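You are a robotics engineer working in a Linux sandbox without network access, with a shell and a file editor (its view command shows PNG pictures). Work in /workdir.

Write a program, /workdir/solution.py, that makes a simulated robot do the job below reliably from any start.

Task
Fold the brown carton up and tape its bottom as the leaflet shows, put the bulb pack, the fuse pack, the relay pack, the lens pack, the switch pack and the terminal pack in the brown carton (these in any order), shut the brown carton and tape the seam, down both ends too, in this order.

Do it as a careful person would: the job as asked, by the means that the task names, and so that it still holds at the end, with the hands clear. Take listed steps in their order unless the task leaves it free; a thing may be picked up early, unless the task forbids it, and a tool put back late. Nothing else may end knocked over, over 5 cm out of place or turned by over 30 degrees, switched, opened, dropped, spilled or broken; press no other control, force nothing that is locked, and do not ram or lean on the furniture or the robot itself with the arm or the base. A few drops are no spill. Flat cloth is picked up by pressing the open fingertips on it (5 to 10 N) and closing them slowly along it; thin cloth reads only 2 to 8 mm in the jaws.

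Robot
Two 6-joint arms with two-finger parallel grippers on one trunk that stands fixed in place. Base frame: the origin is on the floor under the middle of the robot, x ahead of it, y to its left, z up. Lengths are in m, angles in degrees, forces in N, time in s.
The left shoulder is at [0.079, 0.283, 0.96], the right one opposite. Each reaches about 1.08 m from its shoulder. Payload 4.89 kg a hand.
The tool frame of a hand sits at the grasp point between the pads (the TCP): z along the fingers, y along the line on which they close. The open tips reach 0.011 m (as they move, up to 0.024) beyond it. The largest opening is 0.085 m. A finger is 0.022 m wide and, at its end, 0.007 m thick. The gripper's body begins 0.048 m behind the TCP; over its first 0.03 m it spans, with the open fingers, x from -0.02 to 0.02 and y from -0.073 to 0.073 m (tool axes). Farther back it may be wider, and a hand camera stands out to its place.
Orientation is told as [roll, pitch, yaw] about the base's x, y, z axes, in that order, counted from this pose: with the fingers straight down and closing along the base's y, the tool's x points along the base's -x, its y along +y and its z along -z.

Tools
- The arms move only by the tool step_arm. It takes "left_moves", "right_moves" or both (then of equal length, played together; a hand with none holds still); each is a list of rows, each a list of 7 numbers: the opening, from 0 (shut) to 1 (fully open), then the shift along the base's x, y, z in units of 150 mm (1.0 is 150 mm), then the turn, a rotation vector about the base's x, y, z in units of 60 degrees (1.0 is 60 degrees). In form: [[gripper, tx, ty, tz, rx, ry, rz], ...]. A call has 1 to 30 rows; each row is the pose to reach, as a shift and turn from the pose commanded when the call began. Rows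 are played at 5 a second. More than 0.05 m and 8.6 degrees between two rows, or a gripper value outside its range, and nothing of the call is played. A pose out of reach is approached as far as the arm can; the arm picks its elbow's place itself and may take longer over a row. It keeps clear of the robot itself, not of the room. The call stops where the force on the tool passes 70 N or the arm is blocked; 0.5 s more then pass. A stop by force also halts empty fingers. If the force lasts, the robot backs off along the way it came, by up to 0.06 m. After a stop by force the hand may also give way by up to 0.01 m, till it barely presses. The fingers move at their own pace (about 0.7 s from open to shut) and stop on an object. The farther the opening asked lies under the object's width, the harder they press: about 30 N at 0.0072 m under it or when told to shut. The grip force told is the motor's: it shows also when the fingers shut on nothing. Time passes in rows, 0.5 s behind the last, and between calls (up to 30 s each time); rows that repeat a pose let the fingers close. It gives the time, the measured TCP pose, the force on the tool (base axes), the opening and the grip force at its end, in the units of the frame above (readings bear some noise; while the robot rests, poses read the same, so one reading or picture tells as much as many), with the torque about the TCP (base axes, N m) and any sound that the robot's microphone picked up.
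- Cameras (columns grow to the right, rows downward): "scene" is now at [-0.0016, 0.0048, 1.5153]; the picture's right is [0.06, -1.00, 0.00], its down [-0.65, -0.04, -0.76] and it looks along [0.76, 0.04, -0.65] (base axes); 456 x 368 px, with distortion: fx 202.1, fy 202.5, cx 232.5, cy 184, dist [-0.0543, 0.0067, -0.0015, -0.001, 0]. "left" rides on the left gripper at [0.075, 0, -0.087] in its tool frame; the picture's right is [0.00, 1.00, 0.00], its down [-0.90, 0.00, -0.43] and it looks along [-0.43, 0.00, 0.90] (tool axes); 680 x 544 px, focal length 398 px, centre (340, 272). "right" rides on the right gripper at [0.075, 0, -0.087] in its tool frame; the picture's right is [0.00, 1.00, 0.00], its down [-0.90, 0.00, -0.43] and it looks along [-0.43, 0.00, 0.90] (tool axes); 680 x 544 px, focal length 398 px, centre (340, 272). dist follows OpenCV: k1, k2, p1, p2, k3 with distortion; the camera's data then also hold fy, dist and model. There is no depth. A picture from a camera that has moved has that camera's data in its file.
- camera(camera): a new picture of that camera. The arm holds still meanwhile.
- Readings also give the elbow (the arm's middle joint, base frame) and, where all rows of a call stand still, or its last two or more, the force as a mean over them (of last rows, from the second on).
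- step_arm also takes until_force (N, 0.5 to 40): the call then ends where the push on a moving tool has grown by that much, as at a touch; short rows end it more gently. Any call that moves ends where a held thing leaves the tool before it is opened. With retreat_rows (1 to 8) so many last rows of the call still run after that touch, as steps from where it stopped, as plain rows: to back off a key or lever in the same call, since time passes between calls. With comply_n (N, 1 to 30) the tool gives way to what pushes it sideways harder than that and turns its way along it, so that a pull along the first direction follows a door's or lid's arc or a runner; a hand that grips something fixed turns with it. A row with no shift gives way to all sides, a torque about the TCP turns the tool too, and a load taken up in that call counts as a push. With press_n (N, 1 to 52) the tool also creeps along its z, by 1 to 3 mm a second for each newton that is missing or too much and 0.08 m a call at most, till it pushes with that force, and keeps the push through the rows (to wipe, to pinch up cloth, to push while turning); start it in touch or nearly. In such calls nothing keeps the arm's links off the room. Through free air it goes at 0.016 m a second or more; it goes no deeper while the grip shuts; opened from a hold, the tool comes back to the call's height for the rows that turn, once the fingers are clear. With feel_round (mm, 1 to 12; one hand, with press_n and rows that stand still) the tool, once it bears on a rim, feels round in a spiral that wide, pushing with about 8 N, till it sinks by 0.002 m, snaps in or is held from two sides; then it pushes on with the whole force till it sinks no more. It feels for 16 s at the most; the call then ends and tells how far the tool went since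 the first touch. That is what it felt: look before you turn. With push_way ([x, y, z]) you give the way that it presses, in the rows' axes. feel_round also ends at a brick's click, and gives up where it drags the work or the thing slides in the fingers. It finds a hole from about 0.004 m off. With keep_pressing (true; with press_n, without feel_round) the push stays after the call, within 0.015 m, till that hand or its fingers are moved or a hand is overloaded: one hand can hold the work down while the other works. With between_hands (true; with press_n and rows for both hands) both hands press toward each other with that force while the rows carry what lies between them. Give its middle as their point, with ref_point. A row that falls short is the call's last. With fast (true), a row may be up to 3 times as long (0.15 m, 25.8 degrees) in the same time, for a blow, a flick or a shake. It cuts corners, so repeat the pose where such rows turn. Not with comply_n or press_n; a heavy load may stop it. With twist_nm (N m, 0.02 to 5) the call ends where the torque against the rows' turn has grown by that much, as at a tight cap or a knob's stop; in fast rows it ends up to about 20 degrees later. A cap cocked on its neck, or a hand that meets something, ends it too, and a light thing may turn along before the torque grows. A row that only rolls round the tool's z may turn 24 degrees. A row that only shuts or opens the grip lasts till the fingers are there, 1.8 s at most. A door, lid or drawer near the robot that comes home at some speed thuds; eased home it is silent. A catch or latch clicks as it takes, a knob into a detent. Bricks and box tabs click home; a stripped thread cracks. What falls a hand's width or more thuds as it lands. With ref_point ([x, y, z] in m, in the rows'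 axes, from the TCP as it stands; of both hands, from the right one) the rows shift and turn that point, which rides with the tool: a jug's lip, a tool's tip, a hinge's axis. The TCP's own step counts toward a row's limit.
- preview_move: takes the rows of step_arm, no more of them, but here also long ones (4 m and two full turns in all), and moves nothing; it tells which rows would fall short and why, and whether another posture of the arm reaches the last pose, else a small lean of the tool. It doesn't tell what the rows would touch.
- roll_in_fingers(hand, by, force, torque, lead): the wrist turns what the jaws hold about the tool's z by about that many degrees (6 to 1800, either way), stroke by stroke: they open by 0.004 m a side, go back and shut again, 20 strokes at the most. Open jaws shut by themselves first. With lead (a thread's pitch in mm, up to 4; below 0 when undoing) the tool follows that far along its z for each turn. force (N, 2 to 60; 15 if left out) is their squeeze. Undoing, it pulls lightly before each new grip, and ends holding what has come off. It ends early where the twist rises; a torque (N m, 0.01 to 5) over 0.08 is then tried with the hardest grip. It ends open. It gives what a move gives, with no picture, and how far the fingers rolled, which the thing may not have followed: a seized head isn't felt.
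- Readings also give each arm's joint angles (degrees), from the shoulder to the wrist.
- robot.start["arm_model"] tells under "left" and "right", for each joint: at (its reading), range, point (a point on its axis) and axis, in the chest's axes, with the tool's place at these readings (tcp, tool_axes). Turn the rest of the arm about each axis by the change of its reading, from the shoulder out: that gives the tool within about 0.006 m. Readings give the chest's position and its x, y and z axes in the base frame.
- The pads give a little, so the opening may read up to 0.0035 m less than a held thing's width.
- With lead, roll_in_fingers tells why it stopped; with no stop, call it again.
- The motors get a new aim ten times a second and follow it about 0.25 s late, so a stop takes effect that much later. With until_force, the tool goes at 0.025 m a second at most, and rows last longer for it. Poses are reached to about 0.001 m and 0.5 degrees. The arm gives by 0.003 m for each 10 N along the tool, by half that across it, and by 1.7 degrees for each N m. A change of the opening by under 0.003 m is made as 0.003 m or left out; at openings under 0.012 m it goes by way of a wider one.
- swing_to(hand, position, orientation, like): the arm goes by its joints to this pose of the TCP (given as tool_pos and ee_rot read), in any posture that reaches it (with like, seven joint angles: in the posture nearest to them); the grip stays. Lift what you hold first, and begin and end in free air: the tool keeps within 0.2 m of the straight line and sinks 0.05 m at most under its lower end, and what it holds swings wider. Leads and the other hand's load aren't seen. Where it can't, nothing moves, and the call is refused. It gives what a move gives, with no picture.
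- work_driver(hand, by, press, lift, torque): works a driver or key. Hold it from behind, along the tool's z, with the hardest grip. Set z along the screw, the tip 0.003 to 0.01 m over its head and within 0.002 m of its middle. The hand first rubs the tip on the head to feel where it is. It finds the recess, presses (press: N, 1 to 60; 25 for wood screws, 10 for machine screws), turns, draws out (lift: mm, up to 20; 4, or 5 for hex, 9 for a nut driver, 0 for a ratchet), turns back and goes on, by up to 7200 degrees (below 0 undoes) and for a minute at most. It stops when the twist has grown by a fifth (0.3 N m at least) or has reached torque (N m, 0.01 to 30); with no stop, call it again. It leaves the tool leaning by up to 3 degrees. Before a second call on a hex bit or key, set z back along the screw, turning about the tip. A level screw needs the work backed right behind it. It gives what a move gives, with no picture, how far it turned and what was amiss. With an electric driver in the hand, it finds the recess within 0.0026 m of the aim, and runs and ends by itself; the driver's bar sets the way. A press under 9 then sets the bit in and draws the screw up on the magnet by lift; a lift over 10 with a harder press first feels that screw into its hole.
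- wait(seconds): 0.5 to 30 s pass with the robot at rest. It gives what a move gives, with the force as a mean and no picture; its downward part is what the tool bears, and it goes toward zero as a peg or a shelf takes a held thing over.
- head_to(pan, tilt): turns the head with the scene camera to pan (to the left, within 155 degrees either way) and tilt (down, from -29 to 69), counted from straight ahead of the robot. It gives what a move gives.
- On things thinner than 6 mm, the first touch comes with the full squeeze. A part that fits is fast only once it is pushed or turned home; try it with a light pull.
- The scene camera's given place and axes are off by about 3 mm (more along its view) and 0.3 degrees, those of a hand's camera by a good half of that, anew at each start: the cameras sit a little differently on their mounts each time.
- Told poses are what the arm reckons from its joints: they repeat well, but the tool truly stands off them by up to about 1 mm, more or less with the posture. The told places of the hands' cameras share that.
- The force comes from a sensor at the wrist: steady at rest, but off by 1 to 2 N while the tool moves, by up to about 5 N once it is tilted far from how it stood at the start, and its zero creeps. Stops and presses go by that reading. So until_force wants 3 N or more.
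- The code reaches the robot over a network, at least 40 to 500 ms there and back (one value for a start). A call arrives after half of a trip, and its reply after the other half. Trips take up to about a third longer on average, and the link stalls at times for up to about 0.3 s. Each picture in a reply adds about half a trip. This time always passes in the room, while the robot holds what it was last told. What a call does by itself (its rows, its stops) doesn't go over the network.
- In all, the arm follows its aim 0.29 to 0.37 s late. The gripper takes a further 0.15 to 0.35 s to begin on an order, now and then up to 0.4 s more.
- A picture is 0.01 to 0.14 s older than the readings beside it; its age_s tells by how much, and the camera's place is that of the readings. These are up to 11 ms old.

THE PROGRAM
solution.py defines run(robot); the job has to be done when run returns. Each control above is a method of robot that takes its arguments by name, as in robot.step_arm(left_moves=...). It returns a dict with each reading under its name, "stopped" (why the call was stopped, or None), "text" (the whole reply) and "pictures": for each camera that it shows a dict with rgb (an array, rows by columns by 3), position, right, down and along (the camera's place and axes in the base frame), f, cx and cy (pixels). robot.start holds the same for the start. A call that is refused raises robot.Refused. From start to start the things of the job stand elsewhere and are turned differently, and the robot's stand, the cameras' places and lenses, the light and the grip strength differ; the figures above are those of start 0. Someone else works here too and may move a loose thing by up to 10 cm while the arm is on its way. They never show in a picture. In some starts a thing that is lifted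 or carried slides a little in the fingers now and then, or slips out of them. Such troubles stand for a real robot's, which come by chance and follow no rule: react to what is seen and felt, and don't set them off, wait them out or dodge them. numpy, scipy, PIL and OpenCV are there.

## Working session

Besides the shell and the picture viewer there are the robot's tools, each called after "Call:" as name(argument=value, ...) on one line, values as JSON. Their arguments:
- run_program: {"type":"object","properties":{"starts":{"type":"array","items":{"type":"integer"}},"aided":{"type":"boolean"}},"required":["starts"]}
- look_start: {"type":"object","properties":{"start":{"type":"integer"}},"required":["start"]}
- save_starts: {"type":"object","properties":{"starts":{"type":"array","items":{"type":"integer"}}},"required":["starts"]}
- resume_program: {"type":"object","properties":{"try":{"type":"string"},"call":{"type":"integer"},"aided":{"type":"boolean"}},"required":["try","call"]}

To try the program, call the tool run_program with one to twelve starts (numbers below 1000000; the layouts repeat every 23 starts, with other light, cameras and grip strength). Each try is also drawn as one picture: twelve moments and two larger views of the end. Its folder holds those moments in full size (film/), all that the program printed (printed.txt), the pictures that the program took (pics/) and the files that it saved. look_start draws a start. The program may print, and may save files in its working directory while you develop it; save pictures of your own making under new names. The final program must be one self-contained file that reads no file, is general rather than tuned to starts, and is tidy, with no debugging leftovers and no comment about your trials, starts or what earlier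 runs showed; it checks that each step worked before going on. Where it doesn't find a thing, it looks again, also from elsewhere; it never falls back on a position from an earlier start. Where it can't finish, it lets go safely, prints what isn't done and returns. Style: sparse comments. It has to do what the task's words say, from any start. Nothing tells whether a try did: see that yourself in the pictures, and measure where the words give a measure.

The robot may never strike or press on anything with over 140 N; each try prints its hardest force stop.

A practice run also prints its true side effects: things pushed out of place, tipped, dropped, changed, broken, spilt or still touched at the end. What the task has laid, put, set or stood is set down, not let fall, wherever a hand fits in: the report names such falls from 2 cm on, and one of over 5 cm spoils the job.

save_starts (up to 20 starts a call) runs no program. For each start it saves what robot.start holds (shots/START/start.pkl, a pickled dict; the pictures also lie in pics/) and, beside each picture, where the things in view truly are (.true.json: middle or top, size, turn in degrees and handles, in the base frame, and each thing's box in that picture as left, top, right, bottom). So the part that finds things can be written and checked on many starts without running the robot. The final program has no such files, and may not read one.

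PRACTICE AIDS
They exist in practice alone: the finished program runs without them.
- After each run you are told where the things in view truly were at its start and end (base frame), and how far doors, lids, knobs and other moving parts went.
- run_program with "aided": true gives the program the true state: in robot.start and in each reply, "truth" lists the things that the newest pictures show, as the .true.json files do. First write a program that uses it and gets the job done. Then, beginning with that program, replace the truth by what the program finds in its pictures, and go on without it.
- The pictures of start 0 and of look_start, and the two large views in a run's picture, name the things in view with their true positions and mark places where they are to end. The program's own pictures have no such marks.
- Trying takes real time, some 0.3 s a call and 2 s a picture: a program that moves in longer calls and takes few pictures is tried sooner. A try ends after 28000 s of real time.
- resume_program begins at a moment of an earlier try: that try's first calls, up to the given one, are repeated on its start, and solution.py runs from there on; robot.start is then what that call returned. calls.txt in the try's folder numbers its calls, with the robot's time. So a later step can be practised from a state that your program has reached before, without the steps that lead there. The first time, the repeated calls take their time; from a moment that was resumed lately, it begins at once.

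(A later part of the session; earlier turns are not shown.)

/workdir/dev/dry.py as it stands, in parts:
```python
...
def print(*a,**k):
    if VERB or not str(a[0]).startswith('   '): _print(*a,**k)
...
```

Call:
run_program(starts=[0,1,2,3,5,8,11,12], aided=true)

```text
start 0: the program ran to its end; ended at 307 s after 123 calls; force stops 0; side effects: post carton back bottom is still touched; post carton front bottom is still touched; picture: runs/046_start0/film.png
truly, at the start (base frame, m): brown carton middle [0.843, -0.094, 0.722], turned -97.0 degrees; bulb pack middle [0.807, 0.234, 0.742], turned -99.0 degrees; brown carton inside top [0.802, -0.089, 0.798], turned -97.0 degrees; fuse pack middle [0.79, 0.15, 0.742], turned -104.0 degrees; relay pack middle [0.885, 0.219, 0.742], turned -100.0 degrees; lens pack middle [0.869, 0.135, 0.742], turned -97.0 degrees; switch pack middle [0.964, 0.204, 0.742], turned -103.0 degrees; terminal pack middle [0.947, 0.12, 0.742], turned -101.0 degrees; brown carton back bottom flap middle [0.74, -0.232, 0.731], turned to 0.0 degrees (shut 90.0, open 0.0); brown carton right bottom flap middle [0.74, -0.263, 0.724], turned to -0.0 degrees (shut 90.0, open 0.0); brown carton front bottom flap middle [0.758, -0.083, 0.722], turned to 0.0 degrees (shut 90.0, open 0.0); brown carton left bottom flap middle [0.765, -0.054, 0.728], turned to 0.0 degrees (shut 90.0, open 0.0); brown carton back wall middle [0.826, -0.242, 0.731], turned to 178.0 degrees (shut 90.0, open 0.0); green packing tray middle [0.877, 0.177, 0.726], turned -101.0 degrees; brown carton left wall middle [0.847, -0.064, 0.728], turned to 2.0 degrees (shut 90.0, open 0.0); brown carton back top flap middle [0.911, -0.253, 0.731],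 turned to 0.0 degrees (shut 90.0, open 0.0)
truly, at the end (base frame, m): brown carton middle [0.72, -0.178, 0.844], turned -45.0 degrees; bulb pack middle [0.807, 0.234, 0.742], turned -99.0 degrees; fuse pack middle [0.79, 0.15, 0.742], turned -104.0 degrees; relay pack middle [0.885, 0.219, 0.742], turned -100.0 degrees; brown carton left bottom flap middle [0.728, -0.078, 0.888], turned to 90.0 degrees (shut 90.0, open 0.0); brown carton front bottom flap middle [0.747, -0.152, 0.892], turned to 90.3 degrees (shut 90.0, open 0.0); brown carton back bottom flap middle [0.806, -0.101, 0.892], turned to 90.3 degrees (shut 90.0, open 0.0); brown carton left wall middle [0.702, -0.05, 0.844], turned to 88.0 degrees (shut 90.0, open 0.0); brown carton back wall middle [0.833, -0.074, 0.844], turned to 92.0 degrees (shut 90.0, open 0.0); brown carton right bottom flap middle [0.826, -0.175, 0.888], turned to 90.0 degrees (shut 90.0, open 0.0); brown carton left top flap middle [0.701, -0.05, 0.761], turned to -0.7 degrees (shut 90.0, open 0.0); brown carton right wall middle [0.852, -0.203, 0.844], turned to 88.0 degrees (shut 90.0, open 0.0); brown carton front top flap middle [0.722, -0.177, 0.758], turned to 3.6 degrees (shut 90.0, open 0.0); brown carton right top flap middle [0.852, -0.203, 0.762], turned to -0.9 degrees (shut 90.0, open 0.0); green packing tray middle [0.877, 0.177, 0.726], turned -101.0 degrees
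truly, parts that move: brown carton back bottom flap turns from 90 (shut) to 0 (open) degrees: 0 at the start, -20 to 90.3 on the way, 90.3 at the end; brown carton right bottom flap turns from 90 (shut) to 0 (open) degrees: -0 at the start, -1.3 to 91.3 on the way, 90 at the end; brown carton front bottom flap turns from 90 (shut) to 0 (open) degrees: 0 at the start, -0.6 to 90.3 on the way, 90.3 at the end; brown carton left bottom flap turns from 90 (shut) to 0 (open) degrees: 0 at the start, -0.2 to 90.8 on the way, 90 at the end; brown carton back wall turns from 90 (shut) to 0 (open) degrees: 178 at the start, 45 to 178 on the way, 92 at the end; brown carton left wall turns from 90 (shut) to 0 (open) degrees: 2 at the start, 2 to 135 on the way, 88 at the end; brown carton back top flap turns from 90 (shut) to 0 (open) degrees: 0 at the start, 0 to 3 on the way, 2.8 at the end; brown carton front top flap turns from 90 (shut) to 0 (open) degrees: 0 at the start, 0 to 6 on the way, 3.6 at the end
drop 0.8 [ 0.9  -0.3   1.04] #111 (0.9015 -0.2979 -50.1) None #123
FAILED #123 Failed('the tape gun was not found') ['see_gun:1513']

start 1: the program ran to its end; ended at 367 s after 144 calls; force stops 0; side effects: post gun on the floor; post carton back bottom is still touched; post carton front bottom is still touched; picture: runs/046_start1/film.png
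truly, at the start (base frame, m): brown carton middle [0.765, -0.181, 0.722], turned -111.0 degrees; bulb pack middle [0.681, 0.128, 0.742], turned -82.0 degrees; brown carton inside top [0.726, -0.166, 0.798], turned -111.0 degrees; fuse pack middle [0.691, 0.042, 0.742], turned -87.0 degrees; relay pack middle [0.761, 0.136, 0.742], turned -83.0 degrees; lens pack middle [0.77, 0.051, 0.742], turned -80.0 degrees; switch pack middle [0.84, 0.145, 0.742], turned -86.0 degrees; terminal pack middle [0.85, 0.06, 0.742], turned -84.0 degrees; brown carton back wall middle [0.712, -0.321, 0.731], turned to 178.0 degrees (shut 90.0, open 0.0); brown carton back bottom flap middle [0.632, -0.291, 0.731], turned to 0.0 degrees (shut 90.0, open 0.0); brown carton back top flap middle [0.793, -0.352, 0.731], turned to 0.0 degrees (shut 90.0, open 0.0); brown carton front bottom flap middle [0.685, -0.151, 0.722], turned to 0.0 degrees (shut 90.0, open 0.0); brown carton left wall middle [0.776, -0.153, 0.728], turned to 2.0 degrees (shut 90.0, open 0.0); brown carton left bottom flap middle [0.699, -0.124, 0.728], turned to 0.0 degrees (shut 90.0, open 0.0); brown carton front top flap middle [0.846, -0.212, 0.722], turned to 0.0 degrees (shut 90.0, open 0.0); brown carton left top flap middle [0.853, -0.182, 0.728], turned to 0.0 degrees (shut 90.0, open 0.0)
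truly, at the end (base frame, m): brown carton middle [0.631, -0.231, 0.844], turned -46.0 degrees; bulb pack middle [0.681, 0.128, 0.742], turned -82.0 degrees; fuse pack middle [0.691, 0.042, 0.742], turned -87.0 degrees; relay pack middle [0.761, 0.136, 0.742], turned -83.0 degrees; brown carton left bottom flap middle [0.639, -0.128, 0.888], turned to 90.0 degrees (shut 90.0, open 0.0); brown carton front bottom flap middle [0.659, -0.204, 0.892], turned to 90.3 degrees (shut 90.0, open 0.0); brown carton back bottom flap middle [0.715, -0.151, 0.892], turned to 90.3 degrees (shut 90.0, open 0.0); brown carton left wall middle [0.613, -0.101, 0.844], turned to 89.5 degrees (shut 90.0, open 0.0); brown carton back wall middle [0.743, -0.124, 0.844], turned to 90.5 degrees (shut 90.0, open 0.0); brown carton right bottom flap middle [0.735, -0.227, 0.888], turned to 90.0 degrees (shut 90.0, open 0.0); brown carton left top flap middle [0.612, -0.1, 0.761], turned to -1.1 degrees (shut 90.0, open 0.0); brown carton right wall middle [0.761, -0.254, 0.844], turned to 89.5 degrees (shut 90.0, open 0.0); brown carton front top flap middle [0.632, -0.23, 0.758], turned to 1.9 degrees (shut 90.0, open 0.0); brown carton right top flap middle [0.762, -0.255, 0.762], turned to -1.3 degrees (shut 90.0, open 0.0); green packing tray middle [0.766, 0.094, 0.726], turned -84.0 degrees
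truly, parts that move: brown carton back wall turns from 90 (shut) to 0 (open) degrees: 178 at the start, 45 to 178 on the way, 90.5 at the end; brown carton back bottom flap turns from 90 (shut) to 0 (open) degrees: 0 at the start, -18.4 to 90.3 on the way, 90.3 at the end; brown carton back top flap turns from 90 (shut) to 0 (open) degrees: 0 at the start, 0 to 4 on the way, 4 at the end; brown carton front bottom flap turns from 90 (shut) to 0 (open) degrees: 0 at the start, 0 to 90.3 on the way, 90.3 at the end; brown carton left wall turns from 90 (shut) to 0 (open) degrees: 2 at the start, 2 to 135 on the way, 89.5 at the end; brown carton left bottom flap turns from 90 (shut) to 0 (open) degrees: 0 at the start, -0.1 to 93.4 on the way, 90 at the end; brown carton front top flap turns from 90 (shut) to 0 (open) degrees: 0 at the start, 0 to 5.4 on the way, 1.9 at the end; brown carton left top flap turns from 90 (shut) to 0 (open) degrees: 0 at the start, -1.2 to 0 on the way, -1.1 at the end
drop 1.0 [ 0.81 -0.31  1.11] #96 (1.0082 -0.3604 114.0) None #105
drop 0.5 [ 0.59 -0.55  1.14] #132 (0.5930 -0.5534 1.2) None #144
FAILED #144 Failed('the tape gun was not found') ['see_gun:1513']

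start 2: the program ran to its end; ended at 316 s after 113 calls; force stops 0; side effects: post carton back bottom is still touched; post carton front bottom is still touched; picture: runs/046_start2/film.png
truly, at the start (base frame, m): brown carton middle [0.855, -0.265, 0.722], turned -90.0 degrees; bulb pack middle [0.942, -0.03, 0.742], turned 93.0 degrees; brown carton inside top [0.813, -0.265, 0.798], turned -90.0 degrees; fuse pack middle [0.942, 0.056, 0.742], turned 88.0 degrees; relay pack middle [0.862, -0.031, 0.742], turned 92.0 degrees; lens pack middle [0.862, 0.055, 0.742], turned 95.0 degrees; switch pack middle [0.782, -0.032, 0.742], turned 89.0 degrees; terminal pack middle [0.782, 0.054, 0.742], turned 91.0 degrees; brown carton back bottom flap middle [0.769, -0.415, 0.731], turned to 0.0 degrees (shut 90.0, open 0.0); brown carton right bottom flap middle [0.773, -0.445, 0.724], turned to -0.0 degrees (shut 90.0, open 0.0); brown carton front bottom flap middle [0.769, -0.265, 0.722], turned to 0.0 degrees (shut 90.0, open 0.0); brown carton left bottom flap middle [0.773, -0.235, 0.728], turned to 0.0 degrees (shut 90.0, open 0.0); brown carton back wall middle [0.855, -0.415, 0.731], turned to 178.0 degrees (shut 90.0, open 0.0); brown carton left wall middle [0.855, -0.235, 0.728], turned to 2.0 degrees (shut 90.0, open 0.0); brown carton back top flap middle [0.942, -0.415, 0.731], turned to 0.0 degrees (shut 90.0, open 0.0)
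truly, at the end (base frame, m): brown carton middle [0.699, -0.296, 0.844], turned -44.0 degrees; bulb pack middle [0.942, -0.03, 0.742], turned 93.0 degrees; lens pack middle [0.862, 0.055, 0.742], turned 95.0 degrees; switch pack middle [0.782, -0.032, 0.742], turned 89.0 degrees; terminal pack middle [0.782, 0.054, 0.742], turned 91.0 degrees; brown carton left bottom flap middle [0.704, -0.196, 0.888], turned to 90.0 degrees (shut 90.0, open 0.0); brown carton front bottom flap middle [0.725, -0.268, 0.892], turned to 90.3 degrees (shut 90.0, open 0.0); brown carton back bottom flap middle [0.783, -0.217, 0.892], turned to 90.3 degrees (shut 90.0, open 0.0); brown carton left wall middle [0.678, -0.168, 0.844], turned to 87.6 degrees (shut 90.0, open 0.0); brown carton back wall middle [0.81, -0.189, 0.844], turned to 92.4 degrees (shut 90.0, open 0.0); brown carton right bottom flap middle [0.805, -0.289, 0.888], turned to 90.0 degrees (shut 90.0, open 0.0); brown carton left top flap middle [0.677, -0.168, 0.761], turned to -1.0 degrees (shut 90.0, open 0.0); brown carton right wall middle [0.831, -0.317, 0.844], turned to 87.6 degrees (shut 90.0, open 0.0); brown carton front top flap middle [0.7, -0.294, 0.758], turned to 3.4 degrees (shut 90.0, open 0.0); red tape gun middle [1.007, -0.42, 0.749], turned 142.0 degrees; green packing tray middle [0.862, 0.012, 0.726], turned 91.0 degrees
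truly, parts that move: brown carton back bottom flap turns from 90 (shut) to 0 (open) degrees: 0 at the start, -12.9 to 90.3 on the way, 90.3 at the end; brown carton right bottom flap turns from 90 (shut) to 0 (open) degrees: -0 at the start, -1.3 to 90 on the way, 90 at the end; brown carton front bottom flap turns from 90 (shut) to 0 (open) degrees: 0 at the start, -0.3 to 90.3 on the way, 90.3 at the end; brown carton left bottom flap turns from 90 (shut) to 0 (open) degrees: 0 at the start, 0 to 90 on the way, 90 at the end; brown carton back wall turns from 90 (shut) to 0 (open) degrees: 178 at the start, 45 to 178 on the way, 92.4 at the end; brown carton left wall turns from 90 (shut) to 0 (open) degrees: 2 at the start, 2 to 135 on the way, 87.6 at the end; brown carton back top flap turns from 90 (shut) to 0 (open) degrees: 0 at the start, 0 to 3.1 on the way, 3 at the end; brown carton front top flap turns from 90 (shut) to 0 (open) degrees: 0 at the start, 0 to 6.5 on the way, 3.4 at the end
drop 1.0 [ 0.88 -0.37  1.1 ] #107 (1.0742 -0.4537 142.6) None #110
FAILED #113 Failed('there is no room for the arms') ['take_gun:1525', 'choose:753']

start 3: the program ran to its end; ended at 305 s after 112 calls; force stops 0; side effects: post carton back bottom is still touched; post carton front bottom is still touched; picture: runs/046_start3/film.png
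truly, at the start (base frame, m): bulb pack middle [0.721, 0.151, 0.742], turned -83.0 degrees; brown carton inside top [0.761, -0.135, 0.798], turned -113.0 degrees; fuse pack middle [0.728, 0.066, 0.742], turned -88.0 degrees; relay pack middle [0.801, 0.158, 0.742], turned -84.0 degrees; lens pack middle [0.807, 0.072, 0.742], turned -81.0 degrees; switch pack middle [0.88, 0.164, 0.742], turned -87.0 degrees; terminal pack middle [0.887, 0.078, 0.742], turned -85.0 degrees; brown carton back bottom flap middle [0.661, -0.256, 0.731], turned to 0.0 degrees (shut 90.0, open 0.0); brown carton back wall middle [0.74, -0.29, 0.731], turned to 178.0 degrees (shut 90.0, open 0.0); brown carton front bottom flap middle [0.72, -0.118, 0.722], turned to 0.0 degrees (shut 90.0, open 0.0); brown carton left bottom flap middle [0.735, -0.092, 0.728], turned to 0.0 degrees (shut 90.0, open 0.0); brown carton back top flap middle [0.82, -0.324, 0.731], turned to 0.0 degrees (shut 90.0, open 0.0); brown carton left wall middle [0.811, -0.124, 0.728], turned to 2.0 degrees (shut 90.0, open 0.0); brown carton front top flap middle [0.879, -0.186, 0.722], turned to 0.0 degrees (shut 90.0, open 0.0); brown carton left top flap middle [0.887, -0.157, 0.728], turned to 0.0 degrees (shut 90.0, open 0.0); green packing tray middle [0.804, 0.115, 0.726], turned -85.0 degrees
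truly, at the end (base frame, m): brown carton middle [0.646, -0.214, 0.844], turned -43.0 degrees; bulb pack middle [0.721, 0.151, 0.742], turned -83.0 degrees; fuse pack middle [0.728, 0.066, 0.742], turned -88.0 degrees; relay pack middle [0.801, 0.158, 0.742], turned -84.0 degrees; terminal pack middle [0.887, 0.078, 0.742], turned -85.0 degrees; brown carton left bottom flap middle [0.649, -0.113, 0.888], turned to 90.0 degrees (shut 90.0, open 0.0); brown carton front bottom flap middle [0.672, -0.186, 0.892], turned to 90.3 degrees (shut 90.0, open 0.0); brown carton back bottom flap middle [0.727, -0.132, 0.892], turned to 90.3 degrees (shut 90.0, open 0.0); brown carton left wall middle [0.622, -0.086, 0.844], turned to 88.8 degrees (shut 90.0, open 0.0); brown carton back wall middle [0.753, -0.104, 0.844], turned to 91.2 degrees (shut 90.0, open 0.0); brown carton right bottom flap middle [0.75, -0.206, 0.888], turned to 90.0 degrees (shut 90.0, open 0.0); brown carton left top flap middle [0.622, -0.086, 0.761], turned to -0.1 degrees (shut 90.0, open 0.0); brown carton right wall middle [0.777, -0.232, 0.844], turned to 88.8 degrees (shut 90.0, open 0.0); brown carton front top flap middle [0.647, -0.212, 0.758], turned to 3.7 degrees (shut 90.0, open 0.0); brown carton right top flap middle [0.778, -0.233, 0.761], turned to -0.6 degrees (shut 90.0, open 0.0); red tape gun middle [0.922, -0.367, 0.747], turned -118.0 degrees
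truly, parts that move: brown carton back bottom flap turns from 90 (shut) to 0 (open) degrees: 0 at the start, -17.6 to 90.3 on the way, 90.3 at the end; brown carton back wall turns from 90 (shut) to 0 (open) degrees: 178 at the start, 45 to 178 on the way, 91.2 at the end; brown carton front bottom flap turns from 90 (shut) to 0 (open) degrees: 0 at the start, 0 to 90.3 on the way, 90.3 at the end; brown carton left bottom flap turns from 90 (shut) to 0 (open) degrees: 0 at the start, -0.1 to 92.7 on the way, 90 at the end; brown carton back top flap turns from 90 (shut) to 0 (open) degrees: 0 at the start, 0 to 4.1 on the way, 4.1 at the end; brown carton left wall turns from 90 (shut) to 0 (open) degrees: 2 at the start, 2 to 135 on the way, 88.8 at the end; brown carton front top flap turns from 90 (shut) to 0 (open) degrees: 0 at the start, 0 to 6.7 on the way, 3.7 at the end; brown carton left top flap turns from 90 (shut) to 0 (open) degrees: 0 at the start, -0.1 to 0 on the way, -0.1 at the end
(0.7580 -0.5301 2.8) None #112
FAILED #112 Slipped('a thing has slipped out of the right hand') ['see_gun:1506', 'view_of:1330', 'arrive:1292', 'travel:1280', 'move:844', 'do:840', 'play:823', 'check_loads:1557', 'check_loads:837']

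start 5: the program ran to its end; ended at 298 s after 108 calls; force stops 0; side effects: post carton back bottom is still touched; post carton front bottom is still touched; picture: runs/046_start5/film.png
truly, at the start (base frame, m): brown carton middle [0.771, -0.18, 0.722], turned -92.0 degrees; bulb pack middle [0.814, 0.171, 0.742], turned 167.0 degrees; brown carton inside top [0.729, -0.179, 0.798], turned -92.0 degrees; fuse pack middle [0.731, 0.194, 0.742], turned 162.0 degrees; relay pack middle [0.793, 0.094, 0.742], turned 166.0 degrees; lens pack middle [0.71, 0.117, 0.742], turned 169.0 degrees; switch pack middle [0.772, 0.017, 0.742], turned 163.0 degrees; terminal pack middle [0.689, 0.039, 0.742], turned 165.0 degrees; brown carton left bottom flap middle [0.69, -0.147, 0.728], turned to 0.0 degrees (shut 90.0, open 0.0); brown carton front bottom flap middle [0.685, -0.177, 0.722], turned to 0.0 degrees (shut 90.0, open 0.0); brown carton back bottom flap middle [0.679, -0.327, 0.731], turned to 0.0 degrees (shut 90.0, open 0.0); green packing tray middle [0.751, 0.105, 0.726], turned 165.0 degrees; brown carton left wall middle [0.772, -0.15, 0.728], turned to 2.0 degrees (shut 90.0, open 0.0); brown carton back wall middle [0.765, -0.33, 0.731], turned to 178.0 degrees (shut 90.0, open 0.0); brown carton left top flap middle [0.854, -0.153, 0.728], turned to 0.0 degrees (shut 90.0, open 0.0); brown carton front top flap middle [0.857, -0.183, 0.722], turned to 0.0 degrees (shut 90.0, open 0.0)
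truly, at the end (base frame, m): brown carton middle [0.647, -0.234, 0.844], turned -43.0 degrees; bulb pack middle [0.814, 0.171, 0.742], turned 167.0 degrees; fuse pack middle [0.731, 0.194, 0.742], turned 162.0 degrees; relay pack middle [0.793, 0.094, 0.742], turned 166.0 degrees; lens pack middle [0.71, 0.117, 0.742], turned 169.0 degrees; terminal pack middle [0.689, 0.039, 0.742], turned 165.0 degrees; brown carton left bottom flap middle [0.65, -0.133, 0.888], turned to 90.0 degrees (shut 90.0, open 0.0); brown carton front bottom flap middle [0.673, -0.206, 0.892], turned to 90.3 degrees (shut 90.0, open 0.0); brown carton back bottom flap middle [0.729, -0.152, 0.892], turned to 90.3 degrees (shut 90.0, open 0.0); brown carton left wall middle [0.623, -0.106, 0.844], turned to 88.2 degrees (shut 90.0, open 0.0); brown carton back wall middle [0.755, -0.124, 0.844], turned to 91.8 degrees (shut 90.0, open 0.0); brown carton right bottom flap middle [0.752, -0.225, 0.888], turned to 90.0 degrees (shut 90.0, open 0.0); brown carton left top flap middle [0.623, -0.106, 0.761], turned to -0.1 degrees (shut 90.0, open 0.0); brown carton right wall middle [0.78, -0.252, 0.844], turned to 88.2 degrees (shut 90.0, open 0.0); brown carton front top flap middle [0.649, -0.232, 0.758], turned to 3.9 degrees (shut 90.0, open 0.0); brown carton right top flap middle [0.779, -0.251, 0.761], turned to 0.8 degrees (shut 90.0, open 0.0)
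truly, parts that move: brown carton left bottom flap turns from 90 (shut) to 0 (open) degrees: 0 at the start, 0 to 92.4 on the way, 90 at the end; brown carton front bottom flap turns from 90 (shut) to 0 (open) degrees: 0 at the start, 0 to 90.3 on the way, 90.3 at the end; brown carton back bottom flap turns from 90 (shut) to 0 (open) degrees: 0 at the start, -14.8 to 90.3 on the way, 90.3 at the end; brown carton left wall turns from 90 (shut) to 0 (open) degrees: 2 at the start, 2 to 135 on the way, 88.2 at the end; brown carton back wall turns from 90 (shut) to 0 (open) degrees: 178 at the start, 45 to 178 on the way, 91.8 at the end; brown carton left top flap turns from 90 (shut) to 0 (open) degrees: 0 at the start, -0.1 to 0 on the way, -0.1 at the end; brown carton front top flap turns from 90 (shut) to 0 (open) degrees: 0 at the start, 0 to 7 on the way, 3.9 at the end; brown carton back top flap turns from 90 (shut) to 0 (open) degrees: 0 at the start, 0 to 2.1 on the way, 1.2 at the end
drop 1.0 [ 0.83 -0.3   1.11] #95 (0.8319 -0.3036 -89.4) None #108
FAILED #108 Failed('the tape gun was not found') ['see_gun:1513']

start 8: the program ran to its end; ended at 267 s after 108 calls; force stops 0; side effects: post gun on the floor; post carton back bottom is still touched; post carton front bottom is still touched; picture: runs/046_start8/film.png
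truly, at the start (base frame, m): brown carton middle [0.812, -0.126, 0.722], turned -96.0 degrees; bulb pack middle [0.717, 0.058, 0.742], turned 9.0 degrees; brown carton inside top [0.77, -0.121, 0.798], turned -96.0 degrees; fuse pack middle [0.802, 0.069, 0.742], turned 4.0 degrees; relay pack middle [0.707, 0.138, 0.742], turned 8.0 degrees; lens pack middle [0.793, 0.148, 0.742], turned 11.0 degrees; switch pack middle [0.698, 0.217, 0.742], turned 5.0 degrees; terminal pack middle [0.783, 0.227, 0.742], turned 7.0 degrees; brown carton back bottom flap middle [0.71, -0.266, 0.731], turned to 0.0 degrees (shut 90.0, open 0.0); brown carton right bottom flap middle [0.711, -0.296, 0.724], turned to -0.0 degrees (shut 90.0, open 0.0); brown carton front bottom flap middle [0.726, -0.117, 0.722], turned to 0.0 degrees (shut 90.0, open 0.0); brown carton left bottom flap middle [0.733, -0.087, 0.728], turned to 0.0 degrees (shut 90.0, open 0.0); brown carton back wall middle [0.796, -0.275, 0.731], turned to 178.0 degrees (shut 90.0, open 0.0); brown carton left wall middle [0.815, -0.096, 0.728], turned to 2.0 degrees (shut 90.0, open 0.0); green packing tray middle [0.75, 0.143, 0.726], turned 7.0 degrees; brown carton back top flap middle [0.882, -0.284, 0.731], turned to 0.0 degrees (shut 90.0, open 0.0)
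truly, at the end (base frame, m): brown carton middle [0.686, -0.221, 0.844], turned -43.0 degrees; bulb pack middle [0.717, 0.058, 0.742], turned 9.0 degrees; relay pack middle [0.707, 0.138, 0.742], turned 8.0 degrees; lens pack middle [0.793, 0.148, 0.742], turned 11.0 degrees; switch pack middle [0.698, 0.217, 0.742], turned 5.0 degrees; terminal pack middle [0.783, 0.227, 0.742], turned 7.0 degrees; brown carton left bottom flap middle [0.69, -0.12, 0.888], turned to 90.0 degrees (shut 90.0, open 0.0); brown carton front bottom flap middle [0.712, -0.193, 0.892], turned to 90.3 degrees (shut 90.0, open 0.0); brown carton back bottom flap middle [0.768, -0.139, 0.892], turned to 90.3 degrees (shut 90.0, open 0.0); brown carton left wall middle [0.663, -0.093, 0.844], turned to 88.7 degrees (shut 90.0, open 0.0); brown carton back wall middle [0.794, -0.112, 0.844], turned to 91.3 degrees (shut 90.0, open 0.0); brown carton right bottom flap middle [0.791, -0.213, 0.888], turned to 90.0 degrees (shut 90.0, open 0.0); brown carton left top flap middle [0.662, -0.092, 0.761], turned to -1.0 degrees (shut 90.0, open 0.0); brown carton right wall middle [0.818, -0.24, 0.844], turned to 88.7 degrees (shut 90.0, open 0.0); brown carton front top flap middle [0.687, -0.221, 0.758], turned to 0.6 degrees (shut 90.0, open 0.0); brown carton right top flap middle [0.818, -0.24, 0.762], turned to -1.2 degrees (shut 90.0, open 0.0)
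truly, parts that move: brown carton back bottom flap turns from 90 (shut) to 0 (open) degrees: 0 at the start, -19.8 to 90.3 on the way, 90.3 at the end; brown carton right bottom flap turns from 90 (shut) to 0 (open) degrees: -0 at the start, -1 to 92.3 on the way, 90 at the end; brown carton front bottom flap turns from 90 (shut) to 0 (open) degrees: 0 at the start, -0.1 to 90.3 on the way, 90.3 at the end; brown carton left bottom flap turns from 90 (shut) to 0 (open) degrees: 0 at the start, -0.1 to 92.7 on the way, 90 at the end; brown carton back wall turns from 90 (shut) to 0 (open) degrees: 178 at the start, 45 to 178 on the way, 91.3 at the end; brown carton left wall turns from 90 (shut) to 0 (open) degrees: 2 at the start, 2 to 135 on the way, 88.7 at the end; brown carton back top flap turns from 90 (shut) to 0 (open) degrees: 0 at the start, 0 to 3.6 on the way, 3.5 at the end; brown carton left top flap turns from 90 (shut) to 0 (open) degrees: 0 at the start, -1.1 to 0 on the way, -1 at the end
drop 0.5 [ 0.58 -0.55  1.15] #96 (0.5794 -0.5497 0.1) None #108
FAILED #108 Failed('the tape gun was not found') ['see_gun:1513']

start 11: the program ran to its end; ended at 293 s after 110 calls; force stops 1, the hardest at 70 N; side effects: post carton back bottom is still touched; post carton front bottom is still touched; picture: runs/046_start11/film.png
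truly, at the start (base frame, m): brown carton middle [0.718, -0.211, 0.722], turned -78.0 degrees; bulb pack middle [0.774, 0.169, 0.742], turned 167.0 degrees; brown carton inside top [0.677, -0.22, 0.798], turned -78.0 degrees; fuse pack middle [0.691, 0.191, 0.742], turned 162.0 degrees; relay pack middle [0.753, 0.091, 0.742], turned 166.0 degrees; lens pack middle [0.67, 0.114, 0.742], turned 169.0 degrees; switch pack middle [0.732, 0.014, 0.742], turned 163.0 degrees; terminal pack middle [0.649, 0.037, 0.742], turned 165.0 degrees; brown carton back bottom flap middle [0.664, -0.376, 0.731], turned to 0.0 degrees (shut 90.0, open 0.0); brown carton back wall middle [0.749, -0.358, 0.731], turned to 178.0 degrees (shut 90.0, open 0.0); brown carton front bottom flap middle [0.634, -0.229, 0.722], turned to 0.0 degrees (shut 90.0, open 0.0); brown carton left bottom flap middle [0.632, -0.198, 0.728], turned to 0.0 degrees (shut 90.0, open 0.0); brown carton left wall middle [0.712, -0.182, 0.728], turned to 2.0 degrees (shut 90.0, open 0.0); green packing tray middle [0.712, 0.103, 0.726], turned 165.0 degrees; brown carton back top flap middle [0.833, -0.34, 0.731], turned to 0.0 degrees (shut 90.0, open 0.0); brown carton front top flap middle [0.803, -0.194, 0.722], turned to 0.0 degrees (shut 90.0, open 0.0)
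truly, at the end (base frame, m): brown carton middle [0.637, -0.246, 0.844], turned -45.0 degrees; bulb pack middle [0.774, 0.169, 0.742], turned 167.0 degrees; fuse pack middle [0.691, 0.191, 0.742], turned 162.0 degrees; relay pack middle [0.753, 0.091, 0.742], turned 166.0 degrees; lens pack middle [0.67, 0.114, 0.742], turned 169.0 degrees; terminal pack middle [0.649, 0.037, 0.742], turned 165.0 degrees; brown carton left bottom flap middle [0.643, -0.146, 0.888], turned to 89.6 degrees (shut 90.0, open 0.0); brown carton front bottom flap middle [0.664, -0.219, 0.894], turned to 87.1 degrees (shut 90.0, open 0.0); brown carton back bottom flap middle [0.722, -0.168, 0.894], turned to 87.8 degrees (shut 90.0, open 0.0); brown carton left wall middle [0.617, -0.118, 0.844], turned to 88.0 degrees (shut 90.0, open 0.0); brown carton back wall middle [0.748, -0.141, 0.844], turned to 92.0 degrees (shut 90.0, open 0.0); brown carton right bottom flap middle [0.742, -0.241, 0.888], turned to 89.6 degrees (shut 90.0, open 0.0); brown carton left top flap middle [0.616, -0.118, 0.762], turned to -1.0 degrees (shut 90.0, open 0.0); brown carton right wall middle [0.769, -0.269, 0.844], turned to 88.0 degrees (shut 90.0, open 0.0); brown carton front top flap middle [0.638, -0.245, 0.758], turned to 2.6 degrees (shut 90.0, open 0.0); red tape gun middle [0.828, -0.383, 0.769], turned -20.0 degrees
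truly, parts that move: brown carton back bottom flap turns from 90 (shut) to 0 (open) degrees: 0 at the start, -14.2 to 90.3 on the way, 87.8 at the end; brown carton back wall turns from 90 (shut) to 0 (open) degrees: 178 at the start, 45 to 178 on the way, 92 at the end; brown carton front bottom flap turns from 90 (shut) to 0 (open) degrees: 0 at the start, 0 to 90.3 on the way, 87.1 at the end; brown carton left bottom flap turns from 90 (shut) to 0 (open) degrees: 0 at the start, -0.2 to 92.7 on the way, 89.6 at the end; brown carton left wall turns from 90 (shut) to 0 (open) degrees: 2 at the start, 2 to 135 on the way, 88 at the end; brown carton back top flap turns from 90 (shut) to 0 (open) degrees: 0 at the start, 0 to 3.1 on the way, 3.1 at the end; brown carton front top flap turns from 90 (shut) to 0 (open) degrees: 0 at the start, 0 to 6.1 on the way, 2.6 at the end; brown carton left top flap turns from 90 (shut) to 0 (open) degrees: 0 at the start, -1.1 to 0 on the way, -1 at the end
(0.8011 -0.4726 -32.0) None #110
FAILED #110 Slipped('a thing has slipped out of the right hand') ['see_gun:1506', 'view_of:1330', 'arrive:1292', 'travel:1280', 'move:844', 'do:840', 'play:823', 'check_loads:1557', 'check_loads:837']

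start 12: the program ran to its end; ended at 278 s after 97 calls; force stops 0; side effects: post carton back bottom is still touched; post carton front bottom is still touched; picture: runs/046_start12/film.png
truly, at the start (base frame, m): brown carton middle [0.713, -0.254, 0.722], turned -86.0 degrees; bulb pack middle [0.822, -0.02, 0.742], turned 43.0 degrees; brown carton inside top [0.672, -0.257, 0.798], turned -86.0 degrees; fuse pack middle [0.887, 0.036, 0.742], turned 38.0 degrees; relay pack middle [0.77, 0.04, 0.742], turned 42.0 degrees; lens pack middle [0.835, 0.096, 0.742], turned 45.0 degrees; switch pack middle [0.717, 0.1, 0.742], turned 39.0 degrees; terminal pack middle [0.782, 0.157, 0.742], turned 41.0 degrees; brown carton back bottom flap middle [0.639, -0.41, 0.731], turned to 0.0 degrees (shut 90.0, open 0.0); brown carton front bottom flap middle [0.627, -0.261, 0.722], turned to 0.0 degrees (shut 90.0, open 0.0); brown carton left bottom flap middle [0.629, -0.23, 0.728], turned to 0.0 degrees (shut 90.0, open 0.0); brown carton back wall middle [0.725, -0.404, 0.731], turned to 178.0 degrees (shut 90.0, open 0.0); brown carton left wall middle [0.711, -0.224, 0.728], turned to 2.0 degrees (shut 90.0, open 0.0); brown carton back top flap middle [0.811, -0.397, 0.731], turned to 0.0 degrees (shut 90.0, open 0.0); brown carton front top flap middle [0.8, -0.248, 0.722], turned to 0.0 degrees (shut 90.0, open 0.0); brown carton left top flap middle [0.793, -0.218, 0.728], turned to 0.0 degrees (shut 90.0, open 0.0)
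truly, at the end (base frame, m): brown carton middle [0.626, -0.185, 0.844], turned -45.0 degrees; bulb pack middle [0.822, -0.02, 0.742], turned 43.0 degrees; fuse pack middle [0.887, 0.036, 0.742], turned 38.0 degrees; relay pack middle [0.77, 0.04, 0.742], turned 42.0 degrees; brown carton left bottom flap middle [0.632, -0.084, 0.888], turned to 90.0 degrees (shut 90.0, open 0.0); brown carton front bottom flap middle [0.653, -0.158, 0.892], turned to 90.3 degrees (shut 90.0, open 0.0); brown carton back bottom flap middle [0.711, -0.106, 0.892], turned to 90.3 degrees (shut 90.0, open 0.0); brown carton left wall middle [0.606, -0.056, 0.844], turned to 88.3 degrees (shut 90.0, open 0.0); brown carton back wall middle [0.738, -0.079, 0.844], turned to 91.7 degrees (shut 90.0, open 0.0); brown carton right bottom flap middle [0.731, -0.179, 0.888], turned to 90.0 degrees (shut 90.0, open 0.0); brown carton left top flap middle [0.606, -0.056, 0.761], turned to -1.3 degrees (shut 90.0, open 0.0); brown carton right wall middle [0.758, -0.207, 0.844], turned to 88.3 degrees (shut 90.0, open 0.0); brown carton front top flap middle [0.627, -0.184, 0.758], turned to 2.5 degrees (shut 90.0, open 0.0); green packing tray middle [0.802, 0.068, 0.726], turned 41.0 degrees; red tape gun middle [0.912, -0.468, 0.747], turned -159.0 degrees; teal bike shorts middle [0.951, -0.861, 0.753], its own corners (two of the hem, then the upper outer ends) [[0.903, -0.851, 0.721], [0.909, -0.969, 0.721], [1.018, -0.983, 0.724], [1.044, -0.834, 0.723]], the middle of its top edge [0.972, -0.938, 0.721], 19% lying open
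truly, parts that move: brown carton back bottom flap turns from 90 (shut) to 0 (open) degrees: 0 at the start, -18.6 to 90.3 on the way, 90.3 at the end; brown carton front bottom flap turns from 90 (shut) to 0 (open) degrees: 0 at the start, -0.5 to 90.3 on the way, 90.3 at the end; brown carton left bottom flap turns from 90 (shut) to 0 (open) degrees: 0 at the start, 0 to 90.7 on the way, 90 at the end; brown carton back wall turns from 90 (shut) to 0 (open) degrees: 178 at the start, 45 to 178 on the way, 91.7 at the end; brown carton left wall turns from 90 (shut) to 0 (open) degrees: 2 at the start, 2 to 135 on the way, 88.3 at the end; brown carton back top flap turns from 90 (shut) to 0 (open) degrees: 0 at the start, 0 to 4 on the way, 4 at the end; brown carton front top flap turns from 90 (shut) to 0 (open) degrees: 0 at the start, -0.2 to 5.8 on the way, 2.5 at the end; brown carton left top flap turns from 90 (shut) to 0 (open) degrees: 0 at the start, -1.4 to 0 on the way, -1.3 at the end
(0.7644 -0.6641 -7.2) None #97
FAILED #97 Slipped('a thing has slipped out of the right hand') ['see_gun:1506', 'view_of:1330', 'arrive:1292', 'travel:1280', 'move:844', 'do:840', 'play:823', 'check_loads:1557', 'check_loads:837']
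```

```bash
cd /workdir; for s in 3 11 12; do echo "-- $s"; tail -9 runs/046_start$s/log.txt | cut -c1-170; done; python3 - <<'EOF'
from PIL import Image
import glob
ims=[]
for s in (0,2,3,5,11,12):
    f=sorted(glob.glob('/workdir/runs/046_start%d/film/*'%s))[-1]
    im=Image.open(f).convert('RGB'); print(im.size); ims.append(im.resize((480,int(480*im.size[1]/im.size[0]))))
w,h=ims[0].size; o=Image.new('RGB',(w*3,h*2))
for i,im in enumerate(ims): o.paste(im,(i%3*w,i//3*h))
o.save('/tmp/m.png')
EOF
```

```text
-- 3
   #79 stays q0.65
   bear 0.0120 15.7
   bear 0.0147 19.8
   #98 see inv(0.7040 -0.1549 -44.5 c90 n90 f90 r90 l90) q0.88 err e-0.0 f6.4 yaw-1.5 bbf=90 fbf=90 lbf=90 ltf=-0 lw=89 rbf=90
== #98 t262 take_gun inv(0.7040 -0.1549 -44.5 c90 n90 f90 r90 l90) 23:03
   gun (0.7030 -0.5222 -12.8) 0.89772986326304
   gun 0.8296062364729099 35 0
   #112 failed l F[-1.2, -2.7, 17.8] w0.0713 r F[-0.5, -0.8, 0.0] w0.0850
== #112 t305 end inv(0.7040 -0.1549 -44.5 c90 n90 f90 r90 l90) 23:04
-- 11
   bear 0.0120 14.4
   bear 0.0158 19.3
   #96 see inv(0.6972 -0.1938 -45.7 c90 n90 f90 r90 l90) q0.82 err e3.1 f3.5 yaw-1.7 bbf=90 fbf=90 lbf=90 ltf=-1 lw=88 rbf=90
== #96 t256 take_gun inv(0.6972 -0.1938 -45.7 c90 n90 f90 r90 l90) 23:03
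   gun (0.6835 -0.5724 7.0) 0.9053265278468919
   gun 0.8706746928926109 35 0
   #110 stopped in row 4 (left hand): the force on the tool passed its limit at 70 N (the readings are from after the stop); the commanded pose is now the measured one
   #110 failed l F[-1.0, 4.7, 8.5] w0.0703 r F[0.8, 2.5, -2.2] w0.0851
== #110 t293 end inv(0.6972 -0.1938 -45.7 c90 n90 f90 r90 l90) 23:04
-- 12
   bear 0.0120 16.2
   bear 0.0143 18.8
   #82 see inv(0.6812 -0.1303 -46.2 c90 n90 f90 r90 l90) q0.85 err e-1.8 f1.3 yaw-1.2 bbf=90 fbf=90 lbf=90 ltf=-1 lw=88 rbf=90
== #82 t227 take_gun inv(0.6812 -0.1303 -46.2 c90 n90 f90 r90 l90) 23:03
   gun (0.7110 -0.6746 17.6) 0.9253913875455417
   gun 0.8408358464918816 35 0
   #97 heard: thud
   #97 failed l F[0.6, -0.9, 19.1] w0.0704 r F[0.2, 0.1, 0.2] w0.0848
== #97 t278 end inv(0.6812 -0.1303 -46.2 c90 n90 f90 r90 l90) 23:04
(640, 400)
(640, 400)
(640, 400)
(640, 400)
(640, 400)
(640, 400)
```

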